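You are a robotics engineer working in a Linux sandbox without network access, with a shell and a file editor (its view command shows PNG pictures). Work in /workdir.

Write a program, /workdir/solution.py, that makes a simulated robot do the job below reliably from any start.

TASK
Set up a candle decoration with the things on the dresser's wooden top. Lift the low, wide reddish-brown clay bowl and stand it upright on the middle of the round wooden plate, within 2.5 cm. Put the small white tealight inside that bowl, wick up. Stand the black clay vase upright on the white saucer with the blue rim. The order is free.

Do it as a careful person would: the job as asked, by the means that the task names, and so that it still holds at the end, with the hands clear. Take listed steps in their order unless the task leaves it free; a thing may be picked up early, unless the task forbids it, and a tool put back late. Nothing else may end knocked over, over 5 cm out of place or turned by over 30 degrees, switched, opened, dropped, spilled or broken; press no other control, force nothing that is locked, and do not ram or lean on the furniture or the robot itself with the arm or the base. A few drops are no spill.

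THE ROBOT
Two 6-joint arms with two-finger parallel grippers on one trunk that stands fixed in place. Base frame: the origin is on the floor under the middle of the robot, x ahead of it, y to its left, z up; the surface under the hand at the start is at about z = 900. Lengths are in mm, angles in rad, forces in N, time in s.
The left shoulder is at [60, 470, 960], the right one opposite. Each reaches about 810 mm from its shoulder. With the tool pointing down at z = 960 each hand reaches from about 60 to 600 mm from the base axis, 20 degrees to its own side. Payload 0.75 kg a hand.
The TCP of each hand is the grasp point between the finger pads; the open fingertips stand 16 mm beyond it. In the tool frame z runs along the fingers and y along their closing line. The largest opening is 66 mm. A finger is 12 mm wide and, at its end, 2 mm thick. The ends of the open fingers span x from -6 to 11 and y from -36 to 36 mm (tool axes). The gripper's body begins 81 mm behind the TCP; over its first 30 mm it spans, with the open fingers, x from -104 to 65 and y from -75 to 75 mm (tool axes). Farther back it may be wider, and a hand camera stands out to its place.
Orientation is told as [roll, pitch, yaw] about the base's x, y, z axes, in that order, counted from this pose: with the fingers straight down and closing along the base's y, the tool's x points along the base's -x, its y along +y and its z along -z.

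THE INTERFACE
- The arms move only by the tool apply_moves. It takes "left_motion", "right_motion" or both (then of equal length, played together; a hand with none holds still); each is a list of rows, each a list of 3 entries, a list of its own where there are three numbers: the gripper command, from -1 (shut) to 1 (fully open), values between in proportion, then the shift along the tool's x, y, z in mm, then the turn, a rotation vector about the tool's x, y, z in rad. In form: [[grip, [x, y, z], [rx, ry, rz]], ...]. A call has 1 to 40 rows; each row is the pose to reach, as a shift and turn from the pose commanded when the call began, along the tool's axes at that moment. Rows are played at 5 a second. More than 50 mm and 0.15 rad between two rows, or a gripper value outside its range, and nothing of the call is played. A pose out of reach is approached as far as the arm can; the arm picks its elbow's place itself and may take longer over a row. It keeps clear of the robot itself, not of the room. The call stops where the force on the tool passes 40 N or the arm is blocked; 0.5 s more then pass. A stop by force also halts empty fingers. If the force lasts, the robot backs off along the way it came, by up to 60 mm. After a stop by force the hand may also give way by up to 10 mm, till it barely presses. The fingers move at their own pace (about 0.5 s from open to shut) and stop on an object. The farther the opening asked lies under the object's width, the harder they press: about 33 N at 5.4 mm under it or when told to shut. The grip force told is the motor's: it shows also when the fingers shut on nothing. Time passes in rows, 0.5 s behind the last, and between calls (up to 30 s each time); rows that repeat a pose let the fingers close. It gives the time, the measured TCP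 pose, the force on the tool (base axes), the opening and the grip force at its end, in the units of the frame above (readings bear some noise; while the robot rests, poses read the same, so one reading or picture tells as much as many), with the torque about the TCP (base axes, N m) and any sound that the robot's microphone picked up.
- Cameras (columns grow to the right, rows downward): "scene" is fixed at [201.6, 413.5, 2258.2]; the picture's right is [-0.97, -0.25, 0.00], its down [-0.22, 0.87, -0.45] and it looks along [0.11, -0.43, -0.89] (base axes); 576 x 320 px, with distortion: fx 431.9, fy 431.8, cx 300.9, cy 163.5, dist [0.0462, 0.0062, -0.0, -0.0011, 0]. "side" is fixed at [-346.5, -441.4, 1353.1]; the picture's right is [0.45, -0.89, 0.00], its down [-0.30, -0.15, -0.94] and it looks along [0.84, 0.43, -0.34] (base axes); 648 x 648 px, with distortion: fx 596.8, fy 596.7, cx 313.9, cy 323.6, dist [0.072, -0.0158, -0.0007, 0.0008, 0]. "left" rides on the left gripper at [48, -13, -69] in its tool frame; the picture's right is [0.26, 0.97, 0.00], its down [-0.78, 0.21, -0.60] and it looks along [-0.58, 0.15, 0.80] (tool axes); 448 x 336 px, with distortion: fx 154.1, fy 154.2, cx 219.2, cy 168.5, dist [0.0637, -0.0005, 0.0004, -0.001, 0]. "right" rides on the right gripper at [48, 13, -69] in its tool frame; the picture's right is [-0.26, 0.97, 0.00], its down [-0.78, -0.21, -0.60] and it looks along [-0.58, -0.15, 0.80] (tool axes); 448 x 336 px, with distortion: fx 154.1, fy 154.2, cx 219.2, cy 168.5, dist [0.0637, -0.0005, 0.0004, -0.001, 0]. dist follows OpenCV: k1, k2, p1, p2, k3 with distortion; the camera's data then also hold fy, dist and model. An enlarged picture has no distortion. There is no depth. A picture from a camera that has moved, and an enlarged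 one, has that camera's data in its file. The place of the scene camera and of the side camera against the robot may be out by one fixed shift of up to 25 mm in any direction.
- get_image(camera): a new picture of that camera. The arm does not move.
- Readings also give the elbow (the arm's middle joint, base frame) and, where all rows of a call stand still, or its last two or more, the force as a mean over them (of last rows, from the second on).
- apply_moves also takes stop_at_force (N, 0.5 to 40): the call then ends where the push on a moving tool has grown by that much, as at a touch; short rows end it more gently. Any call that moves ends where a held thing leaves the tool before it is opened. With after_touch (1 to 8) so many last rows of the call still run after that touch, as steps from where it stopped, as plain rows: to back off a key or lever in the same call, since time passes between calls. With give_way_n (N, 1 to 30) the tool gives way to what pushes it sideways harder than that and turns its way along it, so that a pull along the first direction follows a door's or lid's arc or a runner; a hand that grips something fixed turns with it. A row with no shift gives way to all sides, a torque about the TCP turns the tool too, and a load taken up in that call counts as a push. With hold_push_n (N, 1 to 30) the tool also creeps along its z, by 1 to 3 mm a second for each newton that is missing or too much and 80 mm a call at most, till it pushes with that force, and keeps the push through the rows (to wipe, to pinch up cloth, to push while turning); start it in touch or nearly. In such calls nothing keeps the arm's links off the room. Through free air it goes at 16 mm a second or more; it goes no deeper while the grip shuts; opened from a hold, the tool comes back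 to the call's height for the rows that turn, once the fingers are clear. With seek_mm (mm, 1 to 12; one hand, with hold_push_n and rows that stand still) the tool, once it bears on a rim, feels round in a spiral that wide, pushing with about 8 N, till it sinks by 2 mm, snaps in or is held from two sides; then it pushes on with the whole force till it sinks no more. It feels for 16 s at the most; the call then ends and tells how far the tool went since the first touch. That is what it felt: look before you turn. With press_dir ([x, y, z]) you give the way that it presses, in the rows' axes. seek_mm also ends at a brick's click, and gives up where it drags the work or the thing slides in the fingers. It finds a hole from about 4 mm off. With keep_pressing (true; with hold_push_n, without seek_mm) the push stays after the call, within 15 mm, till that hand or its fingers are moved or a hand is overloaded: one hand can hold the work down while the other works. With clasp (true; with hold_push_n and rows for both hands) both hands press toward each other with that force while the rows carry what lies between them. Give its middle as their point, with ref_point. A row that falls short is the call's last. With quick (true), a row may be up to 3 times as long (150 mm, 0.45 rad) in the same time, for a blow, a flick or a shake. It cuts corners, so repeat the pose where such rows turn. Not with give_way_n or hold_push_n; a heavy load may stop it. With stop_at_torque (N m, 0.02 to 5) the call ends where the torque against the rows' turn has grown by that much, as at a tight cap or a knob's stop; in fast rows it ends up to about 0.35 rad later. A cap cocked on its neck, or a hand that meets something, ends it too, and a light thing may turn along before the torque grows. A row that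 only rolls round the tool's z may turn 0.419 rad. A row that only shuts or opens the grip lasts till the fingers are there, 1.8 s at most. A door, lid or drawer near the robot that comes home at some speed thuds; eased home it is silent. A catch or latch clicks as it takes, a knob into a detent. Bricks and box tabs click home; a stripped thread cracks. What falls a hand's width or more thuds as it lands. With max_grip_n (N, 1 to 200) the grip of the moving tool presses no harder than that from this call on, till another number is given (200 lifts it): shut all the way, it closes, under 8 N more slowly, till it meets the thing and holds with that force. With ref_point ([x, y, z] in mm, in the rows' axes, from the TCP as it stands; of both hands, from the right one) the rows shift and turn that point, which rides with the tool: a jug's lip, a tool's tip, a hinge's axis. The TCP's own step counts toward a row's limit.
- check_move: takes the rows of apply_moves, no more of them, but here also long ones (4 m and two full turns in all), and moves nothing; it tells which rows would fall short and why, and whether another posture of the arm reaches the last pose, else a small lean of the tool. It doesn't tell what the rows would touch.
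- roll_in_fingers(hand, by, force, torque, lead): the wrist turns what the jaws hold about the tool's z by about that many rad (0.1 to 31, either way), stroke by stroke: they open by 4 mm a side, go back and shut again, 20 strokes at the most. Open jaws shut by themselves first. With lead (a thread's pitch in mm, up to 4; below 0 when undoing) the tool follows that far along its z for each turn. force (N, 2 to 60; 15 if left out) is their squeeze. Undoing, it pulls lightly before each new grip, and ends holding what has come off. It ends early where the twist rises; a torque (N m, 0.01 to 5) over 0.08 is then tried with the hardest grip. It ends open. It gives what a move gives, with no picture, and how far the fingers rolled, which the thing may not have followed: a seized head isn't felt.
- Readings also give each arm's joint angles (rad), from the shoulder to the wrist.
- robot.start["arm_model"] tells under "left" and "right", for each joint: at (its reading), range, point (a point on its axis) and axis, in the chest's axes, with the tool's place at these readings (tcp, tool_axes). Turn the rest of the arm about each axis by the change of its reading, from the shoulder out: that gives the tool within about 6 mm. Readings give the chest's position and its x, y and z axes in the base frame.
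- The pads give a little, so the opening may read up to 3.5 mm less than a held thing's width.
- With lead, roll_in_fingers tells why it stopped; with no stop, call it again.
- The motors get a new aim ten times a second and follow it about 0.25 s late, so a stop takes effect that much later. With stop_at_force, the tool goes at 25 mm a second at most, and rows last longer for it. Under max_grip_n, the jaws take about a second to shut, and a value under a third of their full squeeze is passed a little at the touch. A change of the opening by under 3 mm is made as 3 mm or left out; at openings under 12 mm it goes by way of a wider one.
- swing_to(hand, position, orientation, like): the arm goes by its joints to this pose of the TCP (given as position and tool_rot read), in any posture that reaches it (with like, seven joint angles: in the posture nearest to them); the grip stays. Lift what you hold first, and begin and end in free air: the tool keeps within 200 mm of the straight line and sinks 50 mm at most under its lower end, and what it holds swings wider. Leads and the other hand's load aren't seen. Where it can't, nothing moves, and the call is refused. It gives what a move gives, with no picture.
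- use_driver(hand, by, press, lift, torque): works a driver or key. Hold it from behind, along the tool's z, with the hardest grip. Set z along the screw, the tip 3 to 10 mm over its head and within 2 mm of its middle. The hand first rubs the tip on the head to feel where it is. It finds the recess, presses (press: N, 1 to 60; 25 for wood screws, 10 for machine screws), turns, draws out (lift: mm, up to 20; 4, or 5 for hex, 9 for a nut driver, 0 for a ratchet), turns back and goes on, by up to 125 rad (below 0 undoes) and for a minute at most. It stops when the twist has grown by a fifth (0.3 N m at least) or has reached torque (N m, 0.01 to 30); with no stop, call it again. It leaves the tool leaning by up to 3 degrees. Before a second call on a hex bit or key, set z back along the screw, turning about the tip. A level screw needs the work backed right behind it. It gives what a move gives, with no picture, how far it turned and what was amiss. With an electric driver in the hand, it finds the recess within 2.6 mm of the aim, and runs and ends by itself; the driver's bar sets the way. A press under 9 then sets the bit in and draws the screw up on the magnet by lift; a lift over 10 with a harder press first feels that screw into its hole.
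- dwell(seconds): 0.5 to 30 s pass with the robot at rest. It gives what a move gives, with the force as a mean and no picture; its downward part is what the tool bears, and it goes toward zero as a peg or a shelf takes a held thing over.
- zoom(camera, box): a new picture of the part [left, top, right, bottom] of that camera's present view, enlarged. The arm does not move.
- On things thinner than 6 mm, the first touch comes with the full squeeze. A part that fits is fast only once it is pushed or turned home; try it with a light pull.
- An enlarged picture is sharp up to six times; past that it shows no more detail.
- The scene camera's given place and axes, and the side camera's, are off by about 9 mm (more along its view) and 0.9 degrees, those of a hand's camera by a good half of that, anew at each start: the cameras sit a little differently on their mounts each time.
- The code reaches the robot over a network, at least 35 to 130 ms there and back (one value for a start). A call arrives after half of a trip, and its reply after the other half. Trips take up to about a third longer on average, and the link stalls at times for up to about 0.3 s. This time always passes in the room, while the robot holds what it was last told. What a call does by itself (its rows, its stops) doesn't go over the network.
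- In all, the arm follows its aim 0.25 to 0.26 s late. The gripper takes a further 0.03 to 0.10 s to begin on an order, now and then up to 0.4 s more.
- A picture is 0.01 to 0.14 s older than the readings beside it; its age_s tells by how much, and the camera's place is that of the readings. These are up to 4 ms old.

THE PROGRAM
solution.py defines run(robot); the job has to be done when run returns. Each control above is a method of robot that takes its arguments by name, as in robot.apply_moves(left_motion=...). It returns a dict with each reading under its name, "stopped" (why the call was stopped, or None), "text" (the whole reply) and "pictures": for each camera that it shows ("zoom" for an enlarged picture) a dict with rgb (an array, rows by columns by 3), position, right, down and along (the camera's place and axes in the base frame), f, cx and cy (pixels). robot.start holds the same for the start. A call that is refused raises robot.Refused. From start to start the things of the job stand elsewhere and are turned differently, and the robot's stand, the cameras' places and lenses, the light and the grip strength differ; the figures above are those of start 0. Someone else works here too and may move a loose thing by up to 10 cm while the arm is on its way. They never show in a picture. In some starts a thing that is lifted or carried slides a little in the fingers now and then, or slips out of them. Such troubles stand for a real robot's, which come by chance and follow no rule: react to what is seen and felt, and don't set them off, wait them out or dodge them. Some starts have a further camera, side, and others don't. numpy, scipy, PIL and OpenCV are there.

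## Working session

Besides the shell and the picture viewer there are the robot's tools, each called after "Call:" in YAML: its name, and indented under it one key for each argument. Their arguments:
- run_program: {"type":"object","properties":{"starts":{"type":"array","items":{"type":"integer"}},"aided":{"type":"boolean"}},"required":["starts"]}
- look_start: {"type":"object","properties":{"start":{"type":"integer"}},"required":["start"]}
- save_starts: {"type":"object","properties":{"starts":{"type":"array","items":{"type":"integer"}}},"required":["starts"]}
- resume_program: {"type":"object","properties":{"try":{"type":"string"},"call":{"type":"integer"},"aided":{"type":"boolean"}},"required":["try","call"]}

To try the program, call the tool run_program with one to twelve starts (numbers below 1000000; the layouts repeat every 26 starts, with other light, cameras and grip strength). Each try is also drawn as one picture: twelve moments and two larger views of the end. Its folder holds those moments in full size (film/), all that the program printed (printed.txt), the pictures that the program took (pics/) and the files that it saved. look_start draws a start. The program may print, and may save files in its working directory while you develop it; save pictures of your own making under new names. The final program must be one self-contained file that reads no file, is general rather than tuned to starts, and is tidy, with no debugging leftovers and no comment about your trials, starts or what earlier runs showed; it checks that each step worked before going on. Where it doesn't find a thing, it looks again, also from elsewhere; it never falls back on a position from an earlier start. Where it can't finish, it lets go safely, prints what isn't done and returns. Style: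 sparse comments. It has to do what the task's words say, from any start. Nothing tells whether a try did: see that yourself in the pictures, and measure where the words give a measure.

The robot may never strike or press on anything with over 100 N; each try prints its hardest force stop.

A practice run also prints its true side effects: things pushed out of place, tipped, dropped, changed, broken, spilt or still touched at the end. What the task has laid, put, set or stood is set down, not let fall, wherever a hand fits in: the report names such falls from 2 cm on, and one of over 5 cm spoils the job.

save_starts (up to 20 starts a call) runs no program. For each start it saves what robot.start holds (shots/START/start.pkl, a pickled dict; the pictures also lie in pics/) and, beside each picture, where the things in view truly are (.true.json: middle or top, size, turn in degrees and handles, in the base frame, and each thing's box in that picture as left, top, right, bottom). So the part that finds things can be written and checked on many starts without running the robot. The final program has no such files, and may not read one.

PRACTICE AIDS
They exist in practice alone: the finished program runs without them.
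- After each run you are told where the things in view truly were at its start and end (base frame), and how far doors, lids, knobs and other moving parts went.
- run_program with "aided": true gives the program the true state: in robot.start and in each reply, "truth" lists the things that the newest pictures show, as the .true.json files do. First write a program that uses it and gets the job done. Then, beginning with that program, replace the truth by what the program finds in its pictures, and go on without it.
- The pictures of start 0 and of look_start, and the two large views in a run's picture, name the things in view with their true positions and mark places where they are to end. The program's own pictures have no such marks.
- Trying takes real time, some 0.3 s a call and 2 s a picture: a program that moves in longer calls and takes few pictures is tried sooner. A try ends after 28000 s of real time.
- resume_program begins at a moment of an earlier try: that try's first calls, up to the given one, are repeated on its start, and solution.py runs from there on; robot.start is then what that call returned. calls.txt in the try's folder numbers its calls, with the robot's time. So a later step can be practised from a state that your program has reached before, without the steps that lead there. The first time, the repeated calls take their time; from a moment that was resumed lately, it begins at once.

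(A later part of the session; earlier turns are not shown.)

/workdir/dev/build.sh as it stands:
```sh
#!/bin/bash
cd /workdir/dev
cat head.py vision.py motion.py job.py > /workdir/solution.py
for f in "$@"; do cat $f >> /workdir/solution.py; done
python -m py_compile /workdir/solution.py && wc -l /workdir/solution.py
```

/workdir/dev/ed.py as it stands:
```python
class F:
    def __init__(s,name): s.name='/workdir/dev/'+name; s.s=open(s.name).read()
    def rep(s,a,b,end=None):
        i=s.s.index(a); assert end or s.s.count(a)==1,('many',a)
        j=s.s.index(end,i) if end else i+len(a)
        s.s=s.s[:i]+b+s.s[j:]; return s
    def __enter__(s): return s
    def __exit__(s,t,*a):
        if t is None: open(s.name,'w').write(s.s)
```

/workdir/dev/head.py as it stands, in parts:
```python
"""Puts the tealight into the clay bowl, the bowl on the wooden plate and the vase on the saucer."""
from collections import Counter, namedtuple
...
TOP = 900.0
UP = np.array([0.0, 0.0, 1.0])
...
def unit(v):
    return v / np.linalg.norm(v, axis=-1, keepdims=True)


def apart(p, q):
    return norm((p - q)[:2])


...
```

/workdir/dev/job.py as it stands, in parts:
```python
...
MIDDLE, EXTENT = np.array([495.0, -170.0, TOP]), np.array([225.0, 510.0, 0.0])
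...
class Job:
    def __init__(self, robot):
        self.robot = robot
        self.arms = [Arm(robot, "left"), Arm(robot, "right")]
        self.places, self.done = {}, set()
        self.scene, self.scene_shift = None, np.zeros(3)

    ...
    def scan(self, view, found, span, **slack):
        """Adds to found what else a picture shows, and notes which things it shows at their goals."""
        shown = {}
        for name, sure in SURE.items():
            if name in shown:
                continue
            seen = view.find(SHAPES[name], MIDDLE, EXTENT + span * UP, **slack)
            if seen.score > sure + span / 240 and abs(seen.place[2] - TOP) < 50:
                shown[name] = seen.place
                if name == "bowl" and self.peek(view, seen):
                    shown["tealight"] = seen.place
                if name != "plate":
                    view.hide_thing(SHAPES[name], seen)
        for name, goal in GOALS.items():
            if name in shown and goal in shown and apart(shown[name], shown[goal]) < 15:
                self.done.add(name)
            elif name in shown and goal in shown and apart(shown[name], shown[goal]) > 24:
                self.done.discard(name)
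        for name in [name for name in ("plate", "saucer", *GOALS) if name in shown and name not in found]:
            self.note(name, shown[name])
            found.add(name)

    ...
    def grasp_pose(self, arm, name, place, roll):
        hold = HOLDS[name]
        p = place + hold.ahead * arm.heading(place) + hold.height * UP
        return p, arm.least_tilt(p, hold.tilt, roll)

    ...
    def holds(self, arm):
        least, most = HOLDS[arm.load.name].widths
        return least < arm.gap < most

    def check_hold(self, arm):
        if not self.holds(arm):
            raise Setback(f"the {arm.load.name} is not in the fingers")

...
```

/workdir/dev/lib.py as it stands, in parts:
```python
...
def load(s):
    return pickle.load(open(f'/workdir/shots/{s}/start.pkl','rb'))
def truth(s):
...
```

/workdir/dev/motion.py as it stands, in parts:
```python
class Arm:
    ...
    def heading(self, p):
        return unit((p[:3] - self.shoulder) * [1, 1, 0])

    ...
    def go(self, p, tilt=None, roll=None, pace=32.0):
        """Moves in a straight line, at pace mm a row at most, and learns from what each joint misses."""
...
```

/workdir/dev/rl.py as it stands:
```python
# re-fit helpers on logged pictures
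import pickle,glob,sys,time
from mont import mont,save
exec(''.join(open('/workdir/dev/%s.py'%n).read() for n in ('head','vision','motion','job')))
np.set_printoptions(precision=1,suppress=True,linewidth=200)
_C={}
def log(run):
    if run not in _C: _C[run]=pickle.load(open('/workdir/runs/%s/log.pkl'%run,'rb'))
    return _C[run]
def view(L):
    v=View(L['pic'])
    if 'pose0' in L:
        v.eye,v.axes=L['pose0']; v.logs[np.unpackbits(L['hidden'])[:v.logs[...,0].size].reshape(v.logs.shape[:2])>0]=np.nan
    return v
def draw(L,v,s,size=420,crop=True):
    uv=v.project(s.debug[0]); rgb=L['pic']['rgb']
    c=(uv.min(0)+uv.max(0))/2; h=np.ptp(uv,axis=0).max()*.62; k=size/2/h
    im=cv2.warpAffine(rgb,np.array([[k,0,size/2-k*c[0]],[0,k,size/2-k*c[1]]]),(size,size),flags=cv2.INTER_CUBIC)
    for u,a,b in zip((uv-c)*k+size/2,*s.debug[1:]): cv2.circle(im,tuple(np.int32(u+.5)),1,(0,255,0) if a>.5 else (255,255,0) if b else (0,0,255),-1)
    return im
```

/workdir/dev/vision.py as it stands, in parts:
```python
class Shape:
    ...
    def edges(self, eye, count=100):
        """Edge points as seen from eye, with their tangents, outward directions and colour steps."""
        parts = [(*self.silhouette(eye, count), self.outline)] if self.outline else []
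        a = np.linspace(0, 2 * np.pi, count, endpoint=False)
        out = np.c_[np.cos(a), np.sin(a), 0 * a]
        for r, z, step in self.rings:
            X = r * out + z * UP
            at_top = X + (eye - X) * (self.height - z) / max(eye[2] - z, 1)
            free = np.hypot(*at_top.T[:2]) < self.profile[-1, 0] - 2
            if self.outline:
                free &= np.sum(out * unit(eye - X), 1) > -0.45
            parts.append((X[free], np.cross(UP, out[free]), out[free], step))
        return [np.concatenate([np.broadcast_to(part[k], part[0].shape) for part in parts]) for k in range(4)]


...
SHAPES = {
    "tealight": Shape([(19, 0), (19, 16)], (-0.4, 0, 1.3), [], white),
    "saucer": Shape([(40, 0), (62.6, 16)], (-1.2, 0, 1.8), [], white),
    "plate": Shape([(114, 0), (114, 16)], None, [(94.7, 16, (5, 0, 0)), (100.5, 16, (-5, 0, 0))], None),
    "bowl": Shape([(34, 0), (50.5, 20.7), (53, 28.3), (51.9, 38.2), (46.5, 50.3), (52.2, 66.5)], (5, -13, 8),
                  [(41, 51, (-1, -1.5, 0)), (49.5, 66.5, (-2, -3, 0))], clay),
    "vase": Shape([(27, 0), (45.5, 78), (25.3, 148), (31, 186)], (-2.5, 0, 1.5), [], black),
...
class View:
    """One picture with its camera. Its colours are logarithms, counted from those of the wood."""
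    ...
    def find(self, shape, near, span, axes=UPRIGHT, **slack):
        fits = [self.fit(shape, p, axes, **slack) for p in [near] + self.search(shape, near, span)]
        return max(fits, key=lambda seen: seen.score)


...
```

View /workdir/view/a.png

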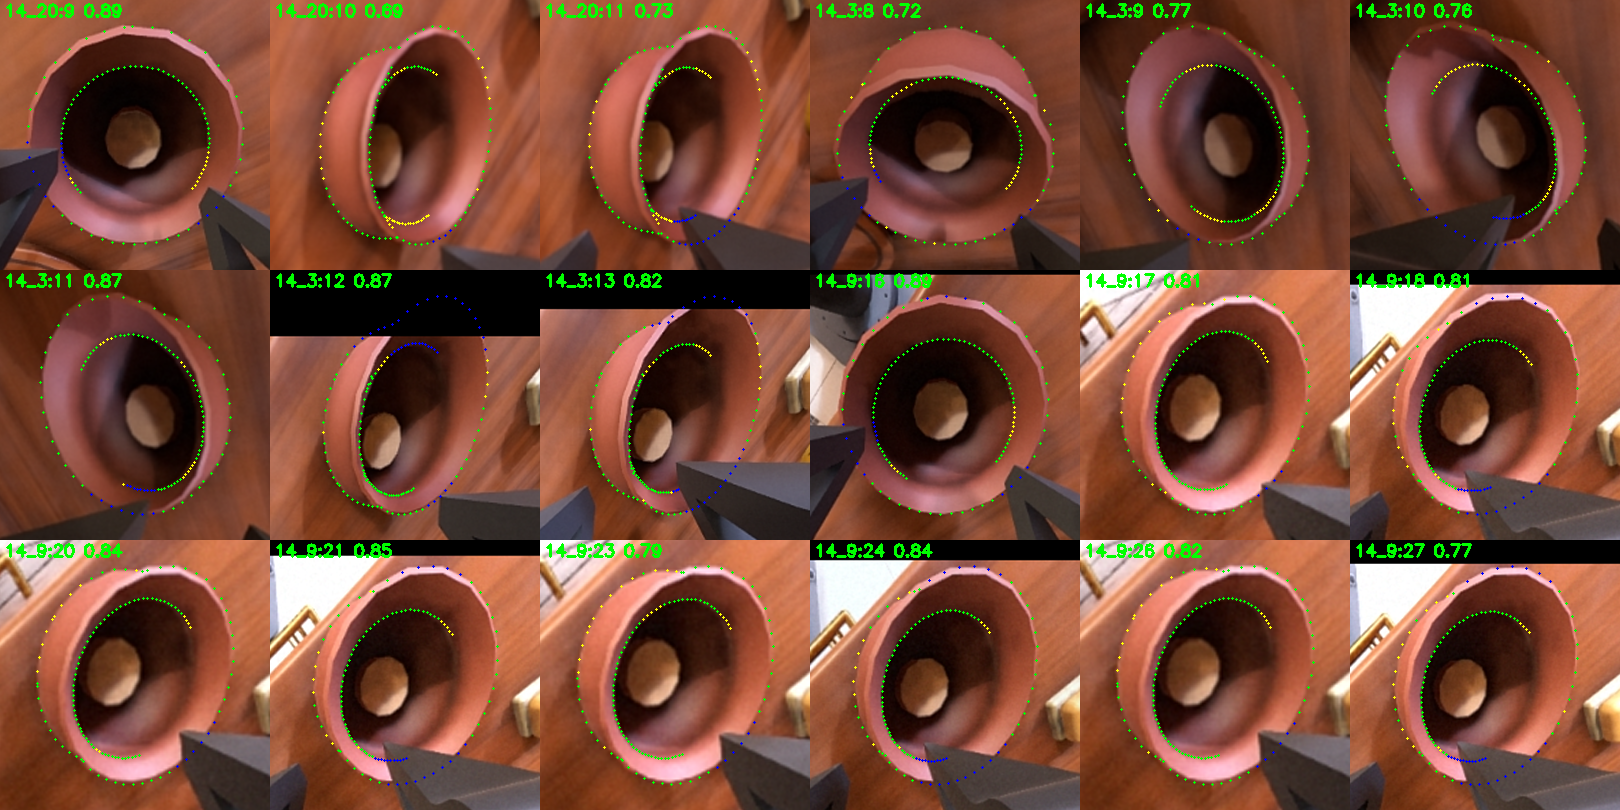

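```bash
cd /workdir/dev; python - <<'E'
from ed import F
with F('vision.py') as f:
    f.rep('''        for r, z, step in self.rings:
            X = r * out''','''        lip = self.profile[-1, 0] - 2.7
        for r, z, step in self.rings:
            X = r * out + z * UP
            at_top = X + (eye - X) * (self.height - z) / max(eye[2] - z, 1)
            behind_lip = np.hypot(*at_top.T[:2]) > lip
            X[behind_lip] = lip * out[behind_lip] + self.height * UP
            free = np.sum(out * unit(eye - X), 1) > (-0.45 if self.outline else -1)
''','            parts.append((X[free], np.cross')
    f.rep("[(41, 51, (-1, -1.5, 0)), (49.5, 66.5, (-2, -3, 0))]","[(41, 51, (-1, -1.5, 0))]")
E
python - <<'E'
from rl import *
from lib import load,truth
S=[]
for k in range(26):
    if k==18: continue
    s=load(k); T=truth(k); p=np.r_[T['clay bowl']['centre'][:2],TOP]
    r=View(s['pictures']['scene']).find(SHAPES['bowl'],MIDDLE,EXTENT,rise=6,lean=.005); S.append('%d:%.2f%s'%(k,r.score,'' if apart(r.place,p)<60 else '!'))
print(*S)
S=[]
for f in sorted(glob.glob('/workdir/runs/01[2-4]*/log.pkl')):
    run=f.split('/')[-2]
    for i,L in enumerate(log(run)):
        for n,p,A,sc,*_ in L['seen']:
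            if n=='bowl' and sc>.3 and (L['cam']=='scene' or len(L['seen'])==2 and not L['load'] and L['tips'][2]>1080):
                v=view(L); r=v.find(SHAPES['bowl'],p+[3,3,3],(40,40,0 if L['cam']=='scene' else 24),**(dict(rise=6,lean=.005) if L['cam']=='scene' else {})); S.append('%s%s:%d %.2f>%.2f'%(L['cam'][0],run[1:].replace('start',''),i,sc,r.score))
print(*S,sep='; ')
E
for r in 0 3 20; do echo == $r; awk '/## stand . *.* bowl|## take .* bowl/{p=1} /## stand .* vase/{p=0} p' ../runs/014_start$r/trace.txt | grep -E "true bowl|fingers . 0|touch|seen bowl|set_down" | sed -E 's/ +/ /g; s/\[ /[/g' | cut -c1-110; done
```

```text
0:0.90 1:0.62 2:0.73 3:0.69 4:0.58 5:0.78 6:0.61 7:0.57 8:0.59 9:0.75 10:0.76 11:0.65 12:0.77 13:0.74 14:0.68 15:0.51 16:0.85 17:0.69 19:0.87 20:0.57 21:0.58 22:0.61 23:0.42 24:0.78 25:0.56
s12_2:2 0.55>0.73; r12_2:11 0.48>0.44; r12_2:12 0.57>0.52; r12_2:13 0.58>0.58; s12_6:2 0.54>0.62; l12_6:11 0.63>0.63; l12_6:12 0.56>0.55; l12_6:13 0.71>0.68; s13_2:2 0.54>0.73; s13_6:2 0.53>0.64; s14_0:2 0.61>0.89; l14_0:16 0.73>0.68; l14_0:17 0.73>0.69; l14_0:18 0.82>0.75; s14_0:24 0.58>0.61; s14_20:2 0.61>0.71; l14_20:12 0.77>0.73; l14_20:13 0.80>0.75; l14_20:14 0.81>0.82; s14_20:21 0.39>0.55; s14_3:2 0.57>0.72; l14_3:14 0.80>0.75; l14_3:15 0.79>0.73; l14_3:16 0.84>0.75; s14_9:2 0.64>0.83; s14_9:19 0.50>0.65; s14_9:22 0.48>0.63; s14_9:25 0.48>0.64
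== 0
 122.2 seen bowl [473.9 72.7 900.2] lean [-3.2 0.2] shown 0.98 fit 0.77 score 0.59 err [0.9 -2.3 0.2]
 124.7 seen bowl [473.9 79.3 899.5] lean [0.4 -0.4] shown 0.87 fit 0.81 score 0.56 err [0.9 4.3 -0.5]
 130.1 true bowl [467.0, 78.0, 937.0] 6 [898.0, 975.0]
 130.1 fingers r 0 -> 3.8 33.1 miss [1.3 -0.7 1. ]
 131.9 true bowl [468.0, 78.0, 979.0] 9 [937.0, 1021.0]
 138.1 true bowl [612.0, -184.0, 979.0] 5 [940.0, 1017.0]
 144.8 seen bowl [613.1 -179.8 926.5] lean [3.2 -4.4] shown 1.00 fit 0.74 score 0.73 err [1.1 4.2 -15.5]
 146.1 true bowl [616.0, -182.0, 977.0] 5 [939.0, 1016.0]
 146.1 seen bowl [616.3 -183.9 945.5] lean [0.4 -5.1] shown 1.00 fit 0.74 score 0.73 err [0.3 -1.9 6.5]
 146.1 ## set_down right 27.426585398898744 12
 147.6 true bowl [617.0, -180.0, 963.0] 6 [924.0, 1002.0]
 148.3 true bowl [617.0, -180.0, 958.0] 5 [920.0, 997.0]
 149.1 true bowl [617.0, -180.0, 953.0] 5 [915.0, 991.0]
 149.8 touch r [583.2 -200.6 967.8] lowest 940.7 F [-16. -9. -2.]
 152.0 true bowl [620.0, -180.0, 950.0] 0 [916.0, 983.0]
 154.1 seen bowl [616. -181.1 915.4] lean [0.1 0.2] shown 1.00 fit 0.82 score 0.82 err [-4. -1.1 -0.6]
== 3
 69.1 seen bowl [549.3 116.3 902.7] lean [1. -3.4] shown 0.96 fit 0.68 score 0.50 err [2.3 -3.7 2.7]
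 72.1 seen bowl [543.1 114.9 898.9] lean [-0.6 0.7] shown 0.83 fit 0.77 score 0.56 err [-3.9 -5.1 -1.1]
 76.0 true bowl [544.0, 118.0, 935.0] 2 [899.0, 970.0]
 76.0 fingers l 0 -> 8.8 21.7 miss [0.4 0.4 0.9]
 77.8 true bowl [544.0, 118.0, 971.0] 2 [936.0, 1007.0]
 80.4 true bowl [410.0, 132.0, 980.0] 2 [945.0, 1016.0]
 80.4 ## set_down left 44.934699725724954 12
 82.0 true bowl [408.0, 131.0, 949.0] 2 [913.0, 985.0]
 82.8 true bowl [408.0, 131.0, 945.0] 2 [910.0, 981.0]
 83.6 true bowl [408.0, 130.0, 942.0] 2 [907.0, 977.0]
 84.3 true bowl [408.0, 130.0, 938.0] 1 [903.0, 972.0]
 85.1 true bowl [409.0, 131.0, 934.0] 1 [900.0, 969.0]
 85.9 touch l [377.4 159.5 952.8] lowest 929.0 F [-8. 8. -0.]
 90.7 seen bowl [405.6 127.6 900.4] lean [-0.2 0.3] shown 0.85 fit 0.69 score 0.49 err [-4.4 -3.4 0.4]
 111.6 seen bowl [399.4 140. 913.1] lean [-0.2 0.7] shown 0.68 fit 0.75 score 0.47 err [-10.6 9. 13.1]
 114.8 seen bowl [404.8 137.1 899.1] lean [-0.4 -0.8] shown 0.72 fit 0.76 score 0.52 err [-5.2 6.1 -0.9]
 120.3 true bowl [402.0, 134.0, 937.0] 7 [896.0, 979.0]
 120.3 fingers r 0 -> 4.2 22.8 miss [0.1 1.2 1.9]
 122.5 true bowl [403.0, 136.0, 978.0] 10 [933.0, 1024.0]
 125.9 true bowl [640.0, -91.0, 986.0] 10 [941.0, 1031.0]
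 132.0 seen bowl [637.9 -101.6 952.9] lean [8.3 -12. ] shown 1.00 fit 0.81 score 0.80 err [-3.1 -10.6 11.9]
 133.5 true bowl [644.0, -93.0, 981.0] 10 [936.0, 1026.0]
 133.5 seen bowl [630. -111.2 948.3] lean [4. -8.7] shown 1.00 fit 0.80 score 0.79 err [-14. -18.2 12.3]
 133.5 ## set_down right 27.9265564116311 12
 135.2 true bowl [643.0, -93.0, 967.0] 9 [923.0, 1010.0]
 136.0 true bowl [643.0, -93.0, 962.0] 8 [919.0, 1005.0]
 136.7 true bowl [643.0, -93.0, 954.0] 7 [912.0, 996.0]
 137.5 touch r [608.8 -118.9 962. ] lowest 935.9 F [-16. -11. -3.]
 139.7 true bowl [647.0, -93.0, 950.0] 0 [916.0, 983.0]
 144.4 seen bowl [627.1 -110.6 913.4] lean [0.2 0.1] shown 1.00 fit 0.84 score 0.84 err [-19.9 -17.6 -2.6]
== 20
 77.8 seen bowl [455.2 150.4 904.1] lean [-0.8 -0.8] shown 0.95 fit 0.68 score 0.49 err [-2.8 5.4 4.1]
 83.2 seen bowl [453.9 151.7 902. ] lean [0.1 -0.9] shown 0.81 fit 0.77 score 0.53 err [-4.1 6.7 2. ]
 89.5 true bowl [461.0, 143.0, 944.0] 17 [897.0, 990.0]
 89.5 fingers r 0 -> 4.0 32.9 miss [0.1 2.4 0.8]
 91.3 true bowl [462.0, 144.0, 988.0] 20 [940.0, 1036.0]
 99.2 true bowl [577.0, -113.0, 981.0] 17 [934.0, 1027.0]
 105.5 seen bowl [587.9 -115.3 966.5] lean [10. -8.9] shown 1.00 fit 0.78 score 0.77 err [11.9 -1.3 31.5]
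 107.6 true bowl [574.0, -87.0, 982.0] 17 [935.0, 1028.0]
 107.6 seen bowl [586.6 -77.9 949.7] lean [14.5 -8.7] shown 1.00 fit 0.81 score 0.80 err [12.6 9.1 14.7]
 107.6 ## set_down right 25.00650457972851 12
 109.3 true bowl [574.0, -87.0, 970.0] 17 [923.0, 1016.0]
 110.1 true bowl [575.0, -87.0, 967.0] 17 [920.0, 1013.0]
 111.0 true bowl [574.0, -88.0, 959.0] 16 [913.0, 1005.0]
 111.8 touch r [532.7 -106.8 966.1] lowest 940.7 F [-1. 0. 4.]
 114.1 true bowl [578.0, -80.0, 950.0] 0 [916.0, 983.0]
 116.5 seen bowl [583. -76.8 914.3] lean [0.3 0.1] shown 1.00 fit 0.81 score 0.81 err [5. 3.2 -1.7]
```

```bash
cd /workdir/dev; python - <<'E'
from ed import F
with F('job.py') as f:
    f.rep("self.places, self.done = {}, set()","self.places, self.done, self.misses = {}, set(), Counter()")
    f.rep("        p = place + hold.ahead * arm.heading(place) + hold.height * UP\n","        p = place + hold.ahead * arm.heading(place) + (hold.height - 3 * min(self.misses[name], 2)) * UP\n")
    f.rep('''        self.done.discard(name)
        self.check_hold(arm)
        arm.go(arm.tips + 38''','''        self.done.discard(name)
        self.misses[name] += not self.holds(arm)
        self.check_hold(arm)
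        arm.go(arm.tips + 38''')
E
./build.sh tail.py; python t_tail.py | tail -2; python mock.py 3 9 | cut -c1-150
```

```text
1042 /workdir/solution.py
aborted
end 24
3 3 [0, 2, 3] 191s 22p put_i-lt put_d-lb stand-rb stand-rv | -leant=-22(take-lt) -leanb=-10(take-rb)
9 3 [0, 1, 3] 143s 19p put_i-rt stand-rb stand-rv | -leant=-23(take-rt)
```

Call:
run_program:
  starts: [35,5,8,11,17,21,1,13]
  aided: true

```text
start 35: the program ran to its end; ended at 277 s after 138 calls; force stops 0; side effects: black clay vase tipped; saucer broken; picture: runs/015_start35/film.png
truly, at the start (base frame, mm): clay bowl middle [325.0, 73.0, 934.0], turned -134.0 degrees; wooden plate middle [553.0, -187.0, 908.0], turned 89.0 degrees; tealight middle [382.0, -241.0, 908.0], turned 108.0 degrees; clay bowl top [325.0, 73.0, 905.0], turned -134.0 degrees; black clay vase middle [475.0, -392.0, 993.0], turned -96.0 degrees; saucer middle [333.0, -398.0, 908.0], turned -93.0 degrees; radio volume knob middle [504.0, 399.0, 956.0], turned to 0.0 degrees (shut 0.0, open 270.0); radio tuning knob middle [497.0, 353.0, 956.0], turned to 0.0 degrees (shut 0.0, open 270.0); coffee cup middle [552.0, -390.0, 1345.0], turned -90.0 degrees; coin middle [370.0, -505.0, 901.0], turned -90.0 degrees; radio middle [562.0, 443.0, 996.0], turned -98.0 degrees; wine tumbler middle [556.0, 474.0, 1359.0], turned -72.0 degrees; wine tumbler middle [558.0, 567.0, 1359.0], turned -110.0 degrees; coin middle [390.0, -540.0, 901.0], turned -90.0 degrees; coin middle [370.0, -575.0, 901.0], turned -90.0 degrees; button tin lid middle [608.0, -500.0, 1024.0], turned to -0.0 degrees (shut 0.0, open 100.0)
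truly, at the end (base frame, mm): clay bowl middle [559.0, -186.0, 950.0], turned -175.0 degrees; wooden plate middle [553.0, -187.0, 908.0], turned 89.0 degrees; tealight middle [568.0, -184.0, 929.0], turned 161.0 degrees; clay bowl top [559.0, -186.0, 921.0], turned -175.0 degrees; black clay vase middle [399.0, -272.0, 937.0], turned 171.0 degrees; saucer middle [7699.0, -285552.0, -60004.0], turned -96.0 degrees; coin middle [370.0, -505.0, 901.0], turned -90.0 degrees; coin middle [370.0, -575.0, 901.0], turned -90.0 degrees; coin middle [390.0, -540.0, 901.0], turned -90.0 degrees; coin middle [390.0, -610.0, 901.0], turned -90.0 degrees; radio volume knob middle [504.0, 399.0, 956.0], turned to 0.0 degrees (shut 0.0, open 270.0); radio tuning knob middle [497.0, 353.0, 956.0], turned to 0.0 degrees (shut 0.0, open 270.0); radio middle [562.0, 443.0, 996.0], turned -98.0 degrees; wine tumbler middle [556.0, 474.0, 1359.0], turned -72.0 degrees; coffee cup middle [552.0, -390.0, 1345.0], turned -90.0 degrees; felt polishing block middle [450.0, 215.0, 917.0], turned -90.0 degrees
truly, parts that move: radio volume knob turns from 0 (shut) to 270 (open) degrees: 0 at the start, 0 to 0 on the way, 0 at the end; radio tuning knob turns from 0 (shut) to 270 (open) degrees: 0 at the start, 0 to 0 on the way, 0 at the end; button tin lid turns from 0 (shut) to 100 (open) degrees: -0 at the start, -0 to -0 on the way, -0 at the end; dresser top drawer slides from 0 (shut) to 310 (open) mm: 0 at the start, 0 to 0 on the way, 0 at the end; coin tin lid turns from 0 (shut) to 100 (open) degrees: -0 at the start, -0 to -0 on the way, -0 at the end
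the right arm was held up: stopped in row 4 (right hand): the held thing left the tool; the commanded pose is now the measured one
the saucer is not where it was
the right arm was held up: stopped in row 12 (right hand): the held thing left the tool; the commanded pose is now the measured one
can't find the saucer
can't find the saucer
aborted
end 277.4

start 5: the program ran to its end; ended at 254 s after 131 calls; force stops 0; side effects: none; picture: runs/015_start5/film.png
truly, at the start (base frame, mm): clay bowl middle [468.0, 111.0, 934.0], turned -164.0 degrees; wooden plate middle [582.0, -150.0, 908.0], turned -99.0 degrees; tealight middle [378.0, -140.0, 908.0], turned -25.0 degrees; clay bowl top [468.0, 111.0, 905.0], turned -164.0 degrees; black clay vase middle [482.0, -511.0, 993.0], turned -17.0 degrees; saucer middle [347.0, -280.0, 908.0], turned -49.0 degrees; radio tuning knob middle [497.0, 439.0, 956.0], turned to 0.0 degrees (shut 0.0, open 270.0); radio volume knob middle [504.0, 485.0, 956.0], turned to 0.0 degrees (shut 0.0, open 270.0); radio middle [562.0, 529.0, 996.0], turned -98.0 degrees; felt polishing block middle [450.0, 301.0, 917.0], turned -90.0 degrees; coin middle [370.0, -419.0, 901.0], turned -90.0 degrees; open tin of wax middle [610.0, 301.0, 911.0], turned -90.0 degrees; coin middle [390.0, -454.0, 901.0], turned -90.0 degrees; coin middle [370.0, -489.0, 901.0], turned -90.0 degrees; spare mate gourd middle [548.0, -118.0, 1363.0], turned -90.0 degrees; coffee cup middle [552.0, -390.0, 1345.0], turned -90.0 degrees
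truly, at the end (base frame, mm): clay bowl middle [582.0, -151.0, 950.0], turned -178.0 degrees; wooden plate middle [582.0, -150.0, 908.0], turned -99.0 degrees; tealight middle [578.0, -161.0, 929.0], turned -15.0 degrees; clay bowl top [582.0, -151.0, 921.0], turned -178.0 degrees; black clay vase middle [343.0, -283.0, 997.0], turned 28.0 degrees; saucer middle [347.0, -280.0, 908.0], turned -48.0 degrees; coin middle [370.0, -489.0, 901.0], turned -90.0 degrees; coin middle [370.0, -419.0, 901.0], turned -90.0 degrees; coin middle [390.0, -454.0, 901.0], turned -90.0 degrees; coin middle [390.0, -524.0, 901.0], turned -90.0 degrees; radio tuning knob middle [497.0, 439.0, 956.0], turned to 0.0 degrees (shut 0.0, open 270.0); radio volume knob middle [504.0, 485.0, 956.0], turned to 0.0 degrees (shut 0.0, open 270.0); felt polishing block middle [450.0, 301.0, 917.0], turned -90.0 degrees; radio middle [562.0, 529.0, 996.0], turned -98.0 degrees; coffee cup middle [553.0, -506.0, 1345.0], turned -91.0 degrees; coffee cup middle [552.0, -390.0, 1345.0], turned -90.0 degrees
truly, parts that move: radio tuning knob turns from 0 (shut) to 270 (open) degrees: 0 at the start, 0 to 0 on the way, 0 at the end; radio volume knob turns from 0 (shut) to 270 (open) degrees: 0 at the start, 0 to 0 on the way, 0 at the end; dresser top drawer slides from 0 (shut) to 310 (open) mm: 0 at the start, 0 to 0 on the way, 0 at the end; dresser third drawer slides from 0 (shut) to 310 (open) mm: 0 at the start, 0 to 0 on the way, 0 at the end; button tin lid turns from 0 (shut) to 100 (open) degrees: -0 at the start, -0 to -0 on the way, -0 at the end; coin tin lid turns from 0 (shut) to 100 (open) degrees: -0 at the start, -0 to -0 on the way, -0 at the end; sweet tin lid turns from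 0 (shut) to 100 (open) degrees: -0 at the start, -0 to -0 on the way, -0 at the end
the tealight is not in the fingers
end 250.9

start 8: the program ran to its end; ended at 232 s after 113 calls; force stops 0; side effects: none; picture: runs/015_start8/film.png
truly, at the start (base frame, mm): clay bowl middle [495.0, 65.0, 934.0], turned -162.0 degrees; wooden plate middle [598.0, -157.0, 908.0], turned 88.0 degrees; tealight middle [313.0, 1.0, 908.0], turned -13.0 degrees; clay bowl top [495.0, 65.0, 905.0], turned -162.0 degrees; black clay vase middle [456.0, -425.0, 993.0], turned 165.0 degrees; saucer middle [370.0, -293.0, 908.0], turned -90.0 degrees; coin middle [370.0, -443.0, 901.0], turned -90.0 degrees; felt polishing block middle [450.0, 277.0, 917.0], turned -90.0 degrees; spare mate gourd middle [548.0, -118.0, 1363.0], turned -90.0 degrees; spare mate gourd middle [545.0, -17.0, 1363.0], turned -89.0 degrees; coin middle [390.0, -478.0, 901.0], turned -90.0 degrees; coin middle [370.0, -513.0, 901.0], turned -90.0 degrees; coffee cup middle [552.0, -390.0, 1345.0], turned -90.0 degrees; clay jug middle [564.0, 105.0, 1394.0], turned -90.0 degrees; dresser top drawer middle [447.0, -60.0, 747.0], slid to 0.0 (shut 0.0, open 310.0); coin middle [390.0, -548.0, 901.0], turned -90.0 degrees
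truly, at the end (base frame, mm): clay bowl middle [601.0, -158.0, 950.0], turned -175.0 degrees; wooden plate middle [598.0, -157.0, 908.0], turned 88.0 degrees; tealight middle [601.0, -164.0, 929.0], turned -2.0 degrees; clay bowl top [601.0, -158.0, 921.0], turned -175.0 degrees; black clay vase middle [364.0, -285.0, 997.0], turned -169.0 degrees; saucer middle [370.0, -293.0, 908.0], turned -90.0 degrees; coin middle [370.0, -443.0, 901.0], turned -90.0 degrees; coin middle [370.0, -513.0, 901.0], turned -90.0 degrees; coin middle [390.0, -478.0, 901.0], turned -90.0 degrees; coin middle [390.0, -548.0, 901.0], turned -90.0 degrees; radio tuning knob middle [497.0, 415.0, 956.0], turned to 0.0 degrees (shut 0.0, open 270.0); radio volume knob middle [504.0, 461.0, 956.0], turned to 0.0 degrees (shut 0.0, open 270.0); felt polishing block middle [450.0, 277.0, 917.0], turned -90.0 degrees; radio middle [562.0, 505.0, 996.0], turned -98.0 degrees; coffee cup middle [553.0, -506.0, 1345.0], turned -91.0 degrees; coffee cup middle [552.0, -390.0, 1345.0], turned -90.0 degrees
truly, parts that move: dresser top drawer slides from 0 (shut) to 310 (open) mm: 0 at the start, 0 to 0 on the way, 0 at the end; radio tuning knob turns from 0 (shut) to 270 (open) degrees: 0 at the start, 0 to 0 on the way, 0 at the end; radio volume knob turns from 0 (shut) to 270 (open) degrees: 0 at the start, 0 to 0 on the way, 0 at the end; dresser third drawer slides from 0 (shut) to 310 (open) mm: 0 at the start, 0 to 0 on the way, 0 at the end; button tin lid turns from 0 (shut) to 100 (open) degrees: -0 at the start, -0 to -0 on the way, -0 at the end; coin tin lid turns from 0 (shut) to 100 (open) degrees: -0 at the start, -0 to -0 on the way, -0 at the end
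end 231.5

start 11: the program ran to its end; ended at 123 s after 62 calls; force stops 0; side effects: tealight was dropped, not set down; picture: runs/015_start11/film.png
truly, at the start (base frame, mm): clay bowl middle [325.0, 108.0, 934.0], turned -153.0 degrees; wooden plate middle [579.0, -92.0, 908.0], turned -112.0 degrees; tealight middle [317.0, -136.0, 908.0], turned -31.0 degrees; clay bowl top [325.0, 108.0, 905.0], turned -153.0 degrees; black clay vase middle [493.0, -479.0, 993.0], turned 87.0 degrees; saucer middle [366.0, -390.0, 908.0], turned 2.0 degrees; radio volume knob middle [504.0, 418.0, 956.0], turned to 0.0 degrees (shut 0.0, open 270.0); radio tuning knob middle [497.0, 372.0, 956.0], turned to 0.0 degrees (shut 0.0, open 270.0); coffee cup middle [552.0, -340.0, 1345.0], turned -90.0 degrees; radio middle [562.0, 462.0, 996.0], turned -98.0 degrees; wine tumbler middle [556.0, 524.0, 1359.0], turned -72.0 degrees; coin middle [370.0, -486.0, 901.0], turned -90.0 degrees; coffee cup middle [553.0, -456.0, 1345.0], turned -91.0 degrees; coin middle [390.0, -521.0, 901.0], turned -90.0 degrees; button tin lid middle [608.0, -450.0, 1024.0], turned to -0.0 degrees (shut 0.0, open 100.0); felt polishing block middle [450.0, 234.0, 917.0], turned -90.0 degrees
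truly, at the end (base frame, mm): clay bowl middle [325.0, 108.0, 934.0], turned -153.0 degrees; wooden plate middle [579.0, -92.0, 908.0], turned -112.0 degrees; tealight middle [372.0, -47.0, 908.0], turned -25.0 degrees; clay bowl top [325.0, 108.0, 905.0], turned -153.0 degrees; black clay vase middle [493.0, -479.0, 993.0], turned 87.0 degrees; saucer middle [366.0, -390.0, 908.0], turned 2.0 degrees; dresser top drawer middle [447.0, -10.0, 747.0], slid to 0.0 (shut 0.0, open 310.0); soup spoon middle [428.0, -10.0, 727.0], turned -91.0 degrees; soup spoon middle [426.0, -73.0, 727.0], turned -90.0 degrees; fork middle [430.0, 36.0, 727.0], turned -89.0 degrees; soup spoon middle [425.0, -137.0, 727.0], turned -89.0 degrees; felt polishing block middle [450.0, 234.0, 917.0], turned -90.0 degrees; fork middle [425.0, 84.0, 727.0], turned -89.0 degrees; coin middle [370.0, -486.0, 901.0], turned -90.0 degrees; fork middle [426.0, 126.0, 727.0], turned -90.0 degrees; coin middle [370.0, -556.0, 901.0], turned -90.0 degrees
truly, parts that move: radio volume knob turns from 0 (shut) to 270 (open) degrees: 0 at the start, 0 to 0 on the way, 0 at the end; radio tuning knob turns from 0 (shut) to 270 (open) degrees: 0 at the start, 0 to 0 on the way, 0 at the end; button tin lid turns from 0 (shut) to 100 (open) degrees: -0 at the start, -0 to -0 on the way, -0 at the end; dresser top drawer slides from 0 (shut) to 310 (open) mm: 0 at the start, 0 to 0 on the way, 0 at the end
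the tealight is not in the fingers
the right arm was held up: stopped in row 3 (right hand): the held thing left the tool; the commanded pose is now the measured one
the tealight is not where it was
the tealight is not where it was
aborted
end 122.6

start 17: the program ran to its end; ended at 462 s after 217 calls; force stops 0; side effects: black clay vase tipped; picture: runs/015_start17/film.png
truly, at the start (base frame, mm): clay bowl middle [541.0, 196.0, 934.0], turned -72.0 degrees; wooden plate middle [630.0, -38.0, 908.0], turned 85.0 degrees; tealight middle [378.0, 92.0, 908.0], turned -68.0 degrees; clay bowl top [541.0, 196.0, 905.0], turned -72.0 degrees; black clay vase middle [539.0, -424.0, 993.0], turned 103.0 degrees; saucer middle [377.0, -167.0, 908.0], turned 5.0 degrees; radio volume knob middle [554.0, 568.0, 956.0], turned to 0.0 degrees (shut 0.0, open 270.0); radio middle [612.0, 612.0, 996.0], turned -98.0 degrees; radio tuning knob middle [547.0, 522.0, 956.0], turned to 0.0 degrees (shut 0.0, open 270.0); coin middle [420.0, -336.0, 901.0], turned -90.0 degrees; wine tumbler middle [608.0, 617.0, 1359.0], turned -110.0 degrees; wine tumbler middle [606.0, 810.0, 1359.0], turned -70.0 degrees; coin middle [440.0, -371.0, 901.0], turned -90.0 degrees; coin middle [420.0, -406.0, 901.0], turned -90.0 degrees; wine tumbler middle [606.0, 524.0, 1359.0], turned -72.0 degrees; felt polishing block middle [500.0, 384.0, 917.0], turned -90.0 degrees
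truly, at the end (base frame, mm): clay bowl middle [631.0, -40.0, 950.0], turned -111.0 degrees; wooden plate middle [630.0, -38.0, 908.0], turned 85.0 degrees; tealight middle [624.0, -45.0, 929.0], turned -108.0 degrees; clay bowl top [631.0, -40.0, 921.0], turned -111.0 degrees; black clay vase middle [362.0, -131.0, 943.0], turned -10.0 degrees; saucer middle [366.0, -152.0, 908.0], turned -2.0 degrees; coin middle [420.0, -406.0, 901.0], turned -90.0 degrees; coin middle [440.0, -441.0, 901.0], turned -90.0 degrees; coin middle [420.0, -336.0, 901.0], turned -90.0 degrees; coin middle [440.0, -371.0, 901.0], turned -90.0 degrees; felt polishing block middle [500.0, 384.0, 917.0], turned -90.0 degrees; radio tuning knob middle [547.0, 522.0, 956.0], turned to 0.0 degrees (shut 0.0, open 270.0); radio volume knob middle [554.0, 568.0, 956.0], turned to 0.0 degrees (shut 0.0, open 270.0)
truly, parts that move: radio volume knob turns from 0 (shut) to 270 (open) degrees: 0 at the start, 0 to 0 on the way, 0 at the end; radio tuning knob turns from 0 (shut) to 270 (open) degrees: 0 at the start, 0 to 0 on the way, 0 at the end; dresser top drawer slides from 0 (shut) to 310 (open) mm: 0 at the start, 0 to 0 on the way, 0 at the end; button tin lid turns from 0 (shut) to 100 (open) degrees: -0 at the start, -0 to -0 on the way, -0 at the end; coin tin lid turns from 0 (shut) to 100 (open) degrees: -0 at the start, -0 to -0 on the way, -0 at the end; dresser third drawer slides from 0 (shut) to 310 (open) mm: 0 at the start, 0 to 0 on the way, 0 at the end
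the right arm was held up: stopped in row 20 (right hand): the held thing left the tool; the commanded pose is now the measured one
can't find the vase and the saucer
can't find the vase and the saucer
can't find the vase and the saucer
aborted
end 462.0

start 21: the program ran to its end; ended at 210 s after 113 calls; force stops 0; side effects: none; picture: runs/015_start21/film.png
truly, at the start (base frame, mm): clay bowl middle [476.0, 174.0, 934.0], turned -37.0 degrees; wooden plate middle [560.0, -93.0, 908.0], turned -90.0 degrees; tealight middle [361.0, 89.0, 908.0], turned 62.0 degrees; clay bowl top [476.0, 174.0, 905.0], turned -37.0 degrees; black clay vase middle [529.0, -430.0, 993.0], turned -148.0 degrees; saucer middle [420.0, -243.0, 908.0], turned -90.0 degrees; radio volume knob middle [554.0, 511.0, 956.0], turned to 0.0 degrees (shut 0.0, open 270.0); radio tuning knob middle [547.0, 465.0, 956.0], turned to 0.0 degrees (shut 0.0, open 270.0); radio middle [612.0, 555.0, 996.0], turned -98.0 degrees; coin middle [420.0, -393.0, 901.0], turned -90.0 degrees; coin middle [440.0, -428.0, 901.0], turned -90.0 degrees; wine tumbler middle [608.0, 711.0, 1359.0], turned -89.0 degrees; spare mate gourd middle [598.0, -68.0, 1363.0], turned -90.0 degrees; felt polishing block middle [500.0, 327.0, 917.0], turned -90.0 degrees; coin middle [420.0, -463.0, 901.0], turned -90.0 degrees; spare mate gourd middle [595.0, 33.0, 1363.0], turned -89.0 degrees
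truly, at the end (base frame, mm): clay bowl middle [561.0, -93.0, 950.0], turned -74.0 degrees; wooden plate middle [560.0, -93.0, 908.0], turned -90.0 degrees; tealight middle [563.0, -88.0, 929.0], turned 44.0 degrees; clay bowl top [561.0, -93.0, 921.0], turned -74.0 degrees; black clay vase middle [418.0, -237.0, 997.0], turned -119.0 degrees; saucer middle [420.0, -243.0, 908.0], turned -90.0 degrees; coin middle [420.0, -463.0, 901.0], turned -90.0 degrees; coin middle [420.0, -393.0, 901.0], turned -90.0 degrees; coin middle [440.0, -498.0, 901.0], turned -90.0 degrees; coin middle [440.0, -428.0, 901.0], turned -90.0 degrees; radio tuning knob middle [547.0, 465.0, 956.0], turned to 0.0 degrees (shut 0.0, open 270.0); felt polishing block middle [500.0, 327.0, 917.0], turned -90.0 degrees; radio volume knob middle [554.0, 511.0, 956.0], turned to 0.0 degrees (shut 0.0, open 270.0)
truly, parts that move: radio volume knob turns from 0 (shut) to 270 (open) degrees: 0 at the start, 0 to 0 on the way, 0 at the end; radio tuning knob turns from 0 (shut) to 270 (open) degrees: 0 at the start, 0 to 0 on the way, 0 at the end; dresser top drawer slides from 0 (shut) to 310 (open) mm: 0 at the start, 0 to 0 on the way, 0 at the end; dresser third drawer slides from 0 (shut) to 310 (open) mm: 0 at the start, 0 to 0 on the way, 0 at the end; button tin lid turns from 0 (shut) to 100 (open) degrees: -0 at the start, -0 to -0 on the way, -0 at the end; coin tin lid turns from 0 (shut) to 100 (open) degrees: -0 at the start, -0 to -0 on the way, -0 at the end
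end 209.8

start 1: the program ran to its end; ended at 171 s after 88 calls; force stops 0; side effects: none; picture: runs/015_start1/film.png
truly, at the start (base frame, mm): clay bowl middle [458.0, 158.0, 934.0], turned 70.0 degrees; wooden plate middle [567.0, -50.0, 908.0], turned -90.0 degrees; tealight middle [357.0, 160.0, 908.0], turned 14.0 degrees; clay bowl top [458.0, 158.0, 905.0], turned 70.0 degrees; black clay vase middle [557.0, -310.0, 993.0], turned -90.0 degrees; saucer middle [357.0, -195.0, 908.0], turned 165.0 degrees; coin middle [427.0, -350.0, 901.0], turned -90.0 degrees; spare mate gourd middle [548.0, -118.0, 1363.0], turned -90.0 degrees; spare mate gourd middle [545.0, -17.0, 1363.0], turned -89.0 degrees; coin middle [447.0, -385.0, 901.0], turned -90.0 degrees; clay jug middle [564.0, 105.0, 1394.0], turned -90.0 degrees; coin middle [427.0, -420.0, 901.0], turned -90.0 degrees; felt polishing block middle [507.0, 370.0, 917.0], turned -90.0 degrees; dresser top drawer middle [447.0, -60.0, 747.0], slid to 0.0 (shut 0.0, open 310.0); coin middle [447.0, -455.0, 901.0], turned -90.0 degrees; coffee cup middle [552.0, -390.0, 1345.0], turned -90.0 degrees
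truly, at the end (base frame, mm): clay bowl middle [566.0, -44.0, 950.0], turned 53.0 degrees; wooden plate middle [567.0, -50.0, 908.0], turned -90.0 degrees; tealight middle [568.0, -37.0, 929.0], turned -33.0 degrees; clay bowl top [566.0, -44.0, 921.0], turned 53.0 degrees; black clay vase middle [354.0, -201.0, 997.0], turned -80.0 degrees; saucer middle [357.0, -195.0, 908.0], turned 165.0 degrees; coin middle [427.0, -420.0, 901.0], turned -90.0 degrees; coin middle [447.0, -455.0, 901.0], turned -90.0 degrees; coin middle [427.0, -350.0, 901.0], turned -90.0 degrees; coin middle [447.0, -385.0, 901.0], turned -90.0 degrees; felt polishing block middle [507.0, 370.0, 917.0], turned -90.0 degrees; radio tuning knob middle [554.0, 508.0, 956.0], turned to 0.0 degrees (shut 0.0, open 270.0); coffee cup middle [553.0, -506.0, 1345.0], turned -91.0 degrees; coffee cup middle [552.0, -390.0, 1345.0], turned -90.0 degrees; radio volume knob middle [561.0, 554.0, 956.0], turned to 0.0 degrees (shut 0.0, open 270.0); button tin lid middle [608.0, -500.0, 1024.0], turned to -0.0 degrees (shut 0.0, open 100.0)
truly, parts that move: dresser top drawer slides from 0 (shut) to 310 (open) mm: 0 at the start, 0 to 0 on the way, 0 at the end; radio tuning knob turns from 0 (shut) to 270 (open) degrees: 0 at the start, 0 to 0 on the way, 0 at the end; radio volume knob turns from 0 (shut) to 270 (open) degrees: 0 at the start, 0 to 0 on the way, 0 at the end; button tin lid turns from 0 (shut) to 100 (open) degrees: -0 at the start, -0 to -0 on the way, -0 at the end; dresser third drawer slides from 0 (shut) to 310 (open) mm: 0 at the start, 0 to 0 on the way, 0 at the end; coin tin lid turns from 0 (shut) to 100 (open) degrees: -0 at the start, -0 to -0 on the way, -0 at the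 end
end 171.3

start 13: the program ran to its end; ended at 29 s after 30 calls; force stops 0; side effects: none; picture: runs/015_start13/film.png
truly, at the start (base frame, mm): clay bowl middle [461.0, 102.0, 934.0], turned -1.0 degrees; wooden plate middle [510.0, -93.0, 908.0], turned -90.0 degrees; tealight middle [297.0, 109.0, 908.0], turned -64.0 degrees; clay bowl top [461.0, 102.0, 905.0], turned -1.0 degrees; black clay vase middle [495.0, -340.0, 993.0], turned -86.0 degrees; saucer middle [367.0, -293.0, 908.0], turned 9.0 degrees; coin middle [370.0, -393.0, 901.0], turned -90.0 degrees; coin middle [390.0, -428.0, 901.0], turned -90.0 degrees; coin middle [370.0, -463.0, 901.0], turned -90.0 degrees; spare mate gourd middle [548.0, -118.0, 1363.0], turned -90.0 degrees; spare mate gourd middle [545.0, -17.0, 1363.0], turned -89.0 degrees; felt polishing block middle [450.0, 327.0, 917.0], turned -90.0 degrees; coin middle [390.0, -498.0, 901.0], turned -90.0 degrees; clay jug middle [564.0, 105.0, 1394.0], turned -90.0 degrees; dresser top drawer middle [447.0, -60.0, 747.0], slid to 0.0 (shut 0.0, open 310.0); button tin lid middle [608.0, -500.0, 1024.0], turned to -0.0 degrees (shut 0.0, open 100.0)
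truly, at the end (base frame, mm): clay bowl middle [461.0, 102.0, 934.0], turned -1.0 degrees; wooden plate middle [510.0, -93.0, 908.0], turned -90.0 degrees; tealight middle [297.0, 109.0, 908.0], turned -64.0 degrees; clay bowl top [461.0, 102.0, 905.0], turned -1.0 degrees; black clay vase middle [495.0, -340.0, 993.0], turned -86.0 degrees; saucer middle [367.0, -293.0, 908.0], turned 9.0 degrees; coin middle [370.0, -463.0, 901.0], turned -90.0 degrees; coin middle [370.0, -393.0, 901.0], turned -90.0 degrees; coin middle [390.0, -498.0, 901.0], turned -90.0 degrees; coin middle [390.0, -428.0, 901.0], turned -90.0 degrees; felt polishing block middle [450.0, 327.0, 917.0], turned -90.0 degrees; clay jug middle [564.0, 105.0, 1394.0], turned -90.0 degrees; spare mate gourd middle [545.0, -17.0, 1363.0], turned -89.0 degrees; button tin lid middle [608.0, -500.0, 1024.0], turned to -0.0 degrees (shut 0.0, open 100.0); spare mate gourd middle [548.0, -118.0, 1363.0], turned -90.0 degrees
truly, parts that move: dresser top drawer slides from 0 (shut) to 310 (open) mm: 0 at the start, 0 to 0 on the way, 0 at the end; button tin lid turns from 0 (shut) to 100 (open) degrees: -0 at the start, -0 to -0 on the way, -0 at the end
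the left arm was held up: out of reach
the left arm was held up: out of reach
the left arm was held up: out of reach
the left arm was held up: out of reach
the left arm was held up: out of reach
the left arm was held up: out of reach
the left arm was held up: out of reach
the left arm was held up: out of reach
the left arm was held up: out of reach
the left arm was held up: out of reach
the left arm was held up: out of reach
the left arm was held up: out of reach
the left arm was held up: out of reach
aborted
end 29.1
```

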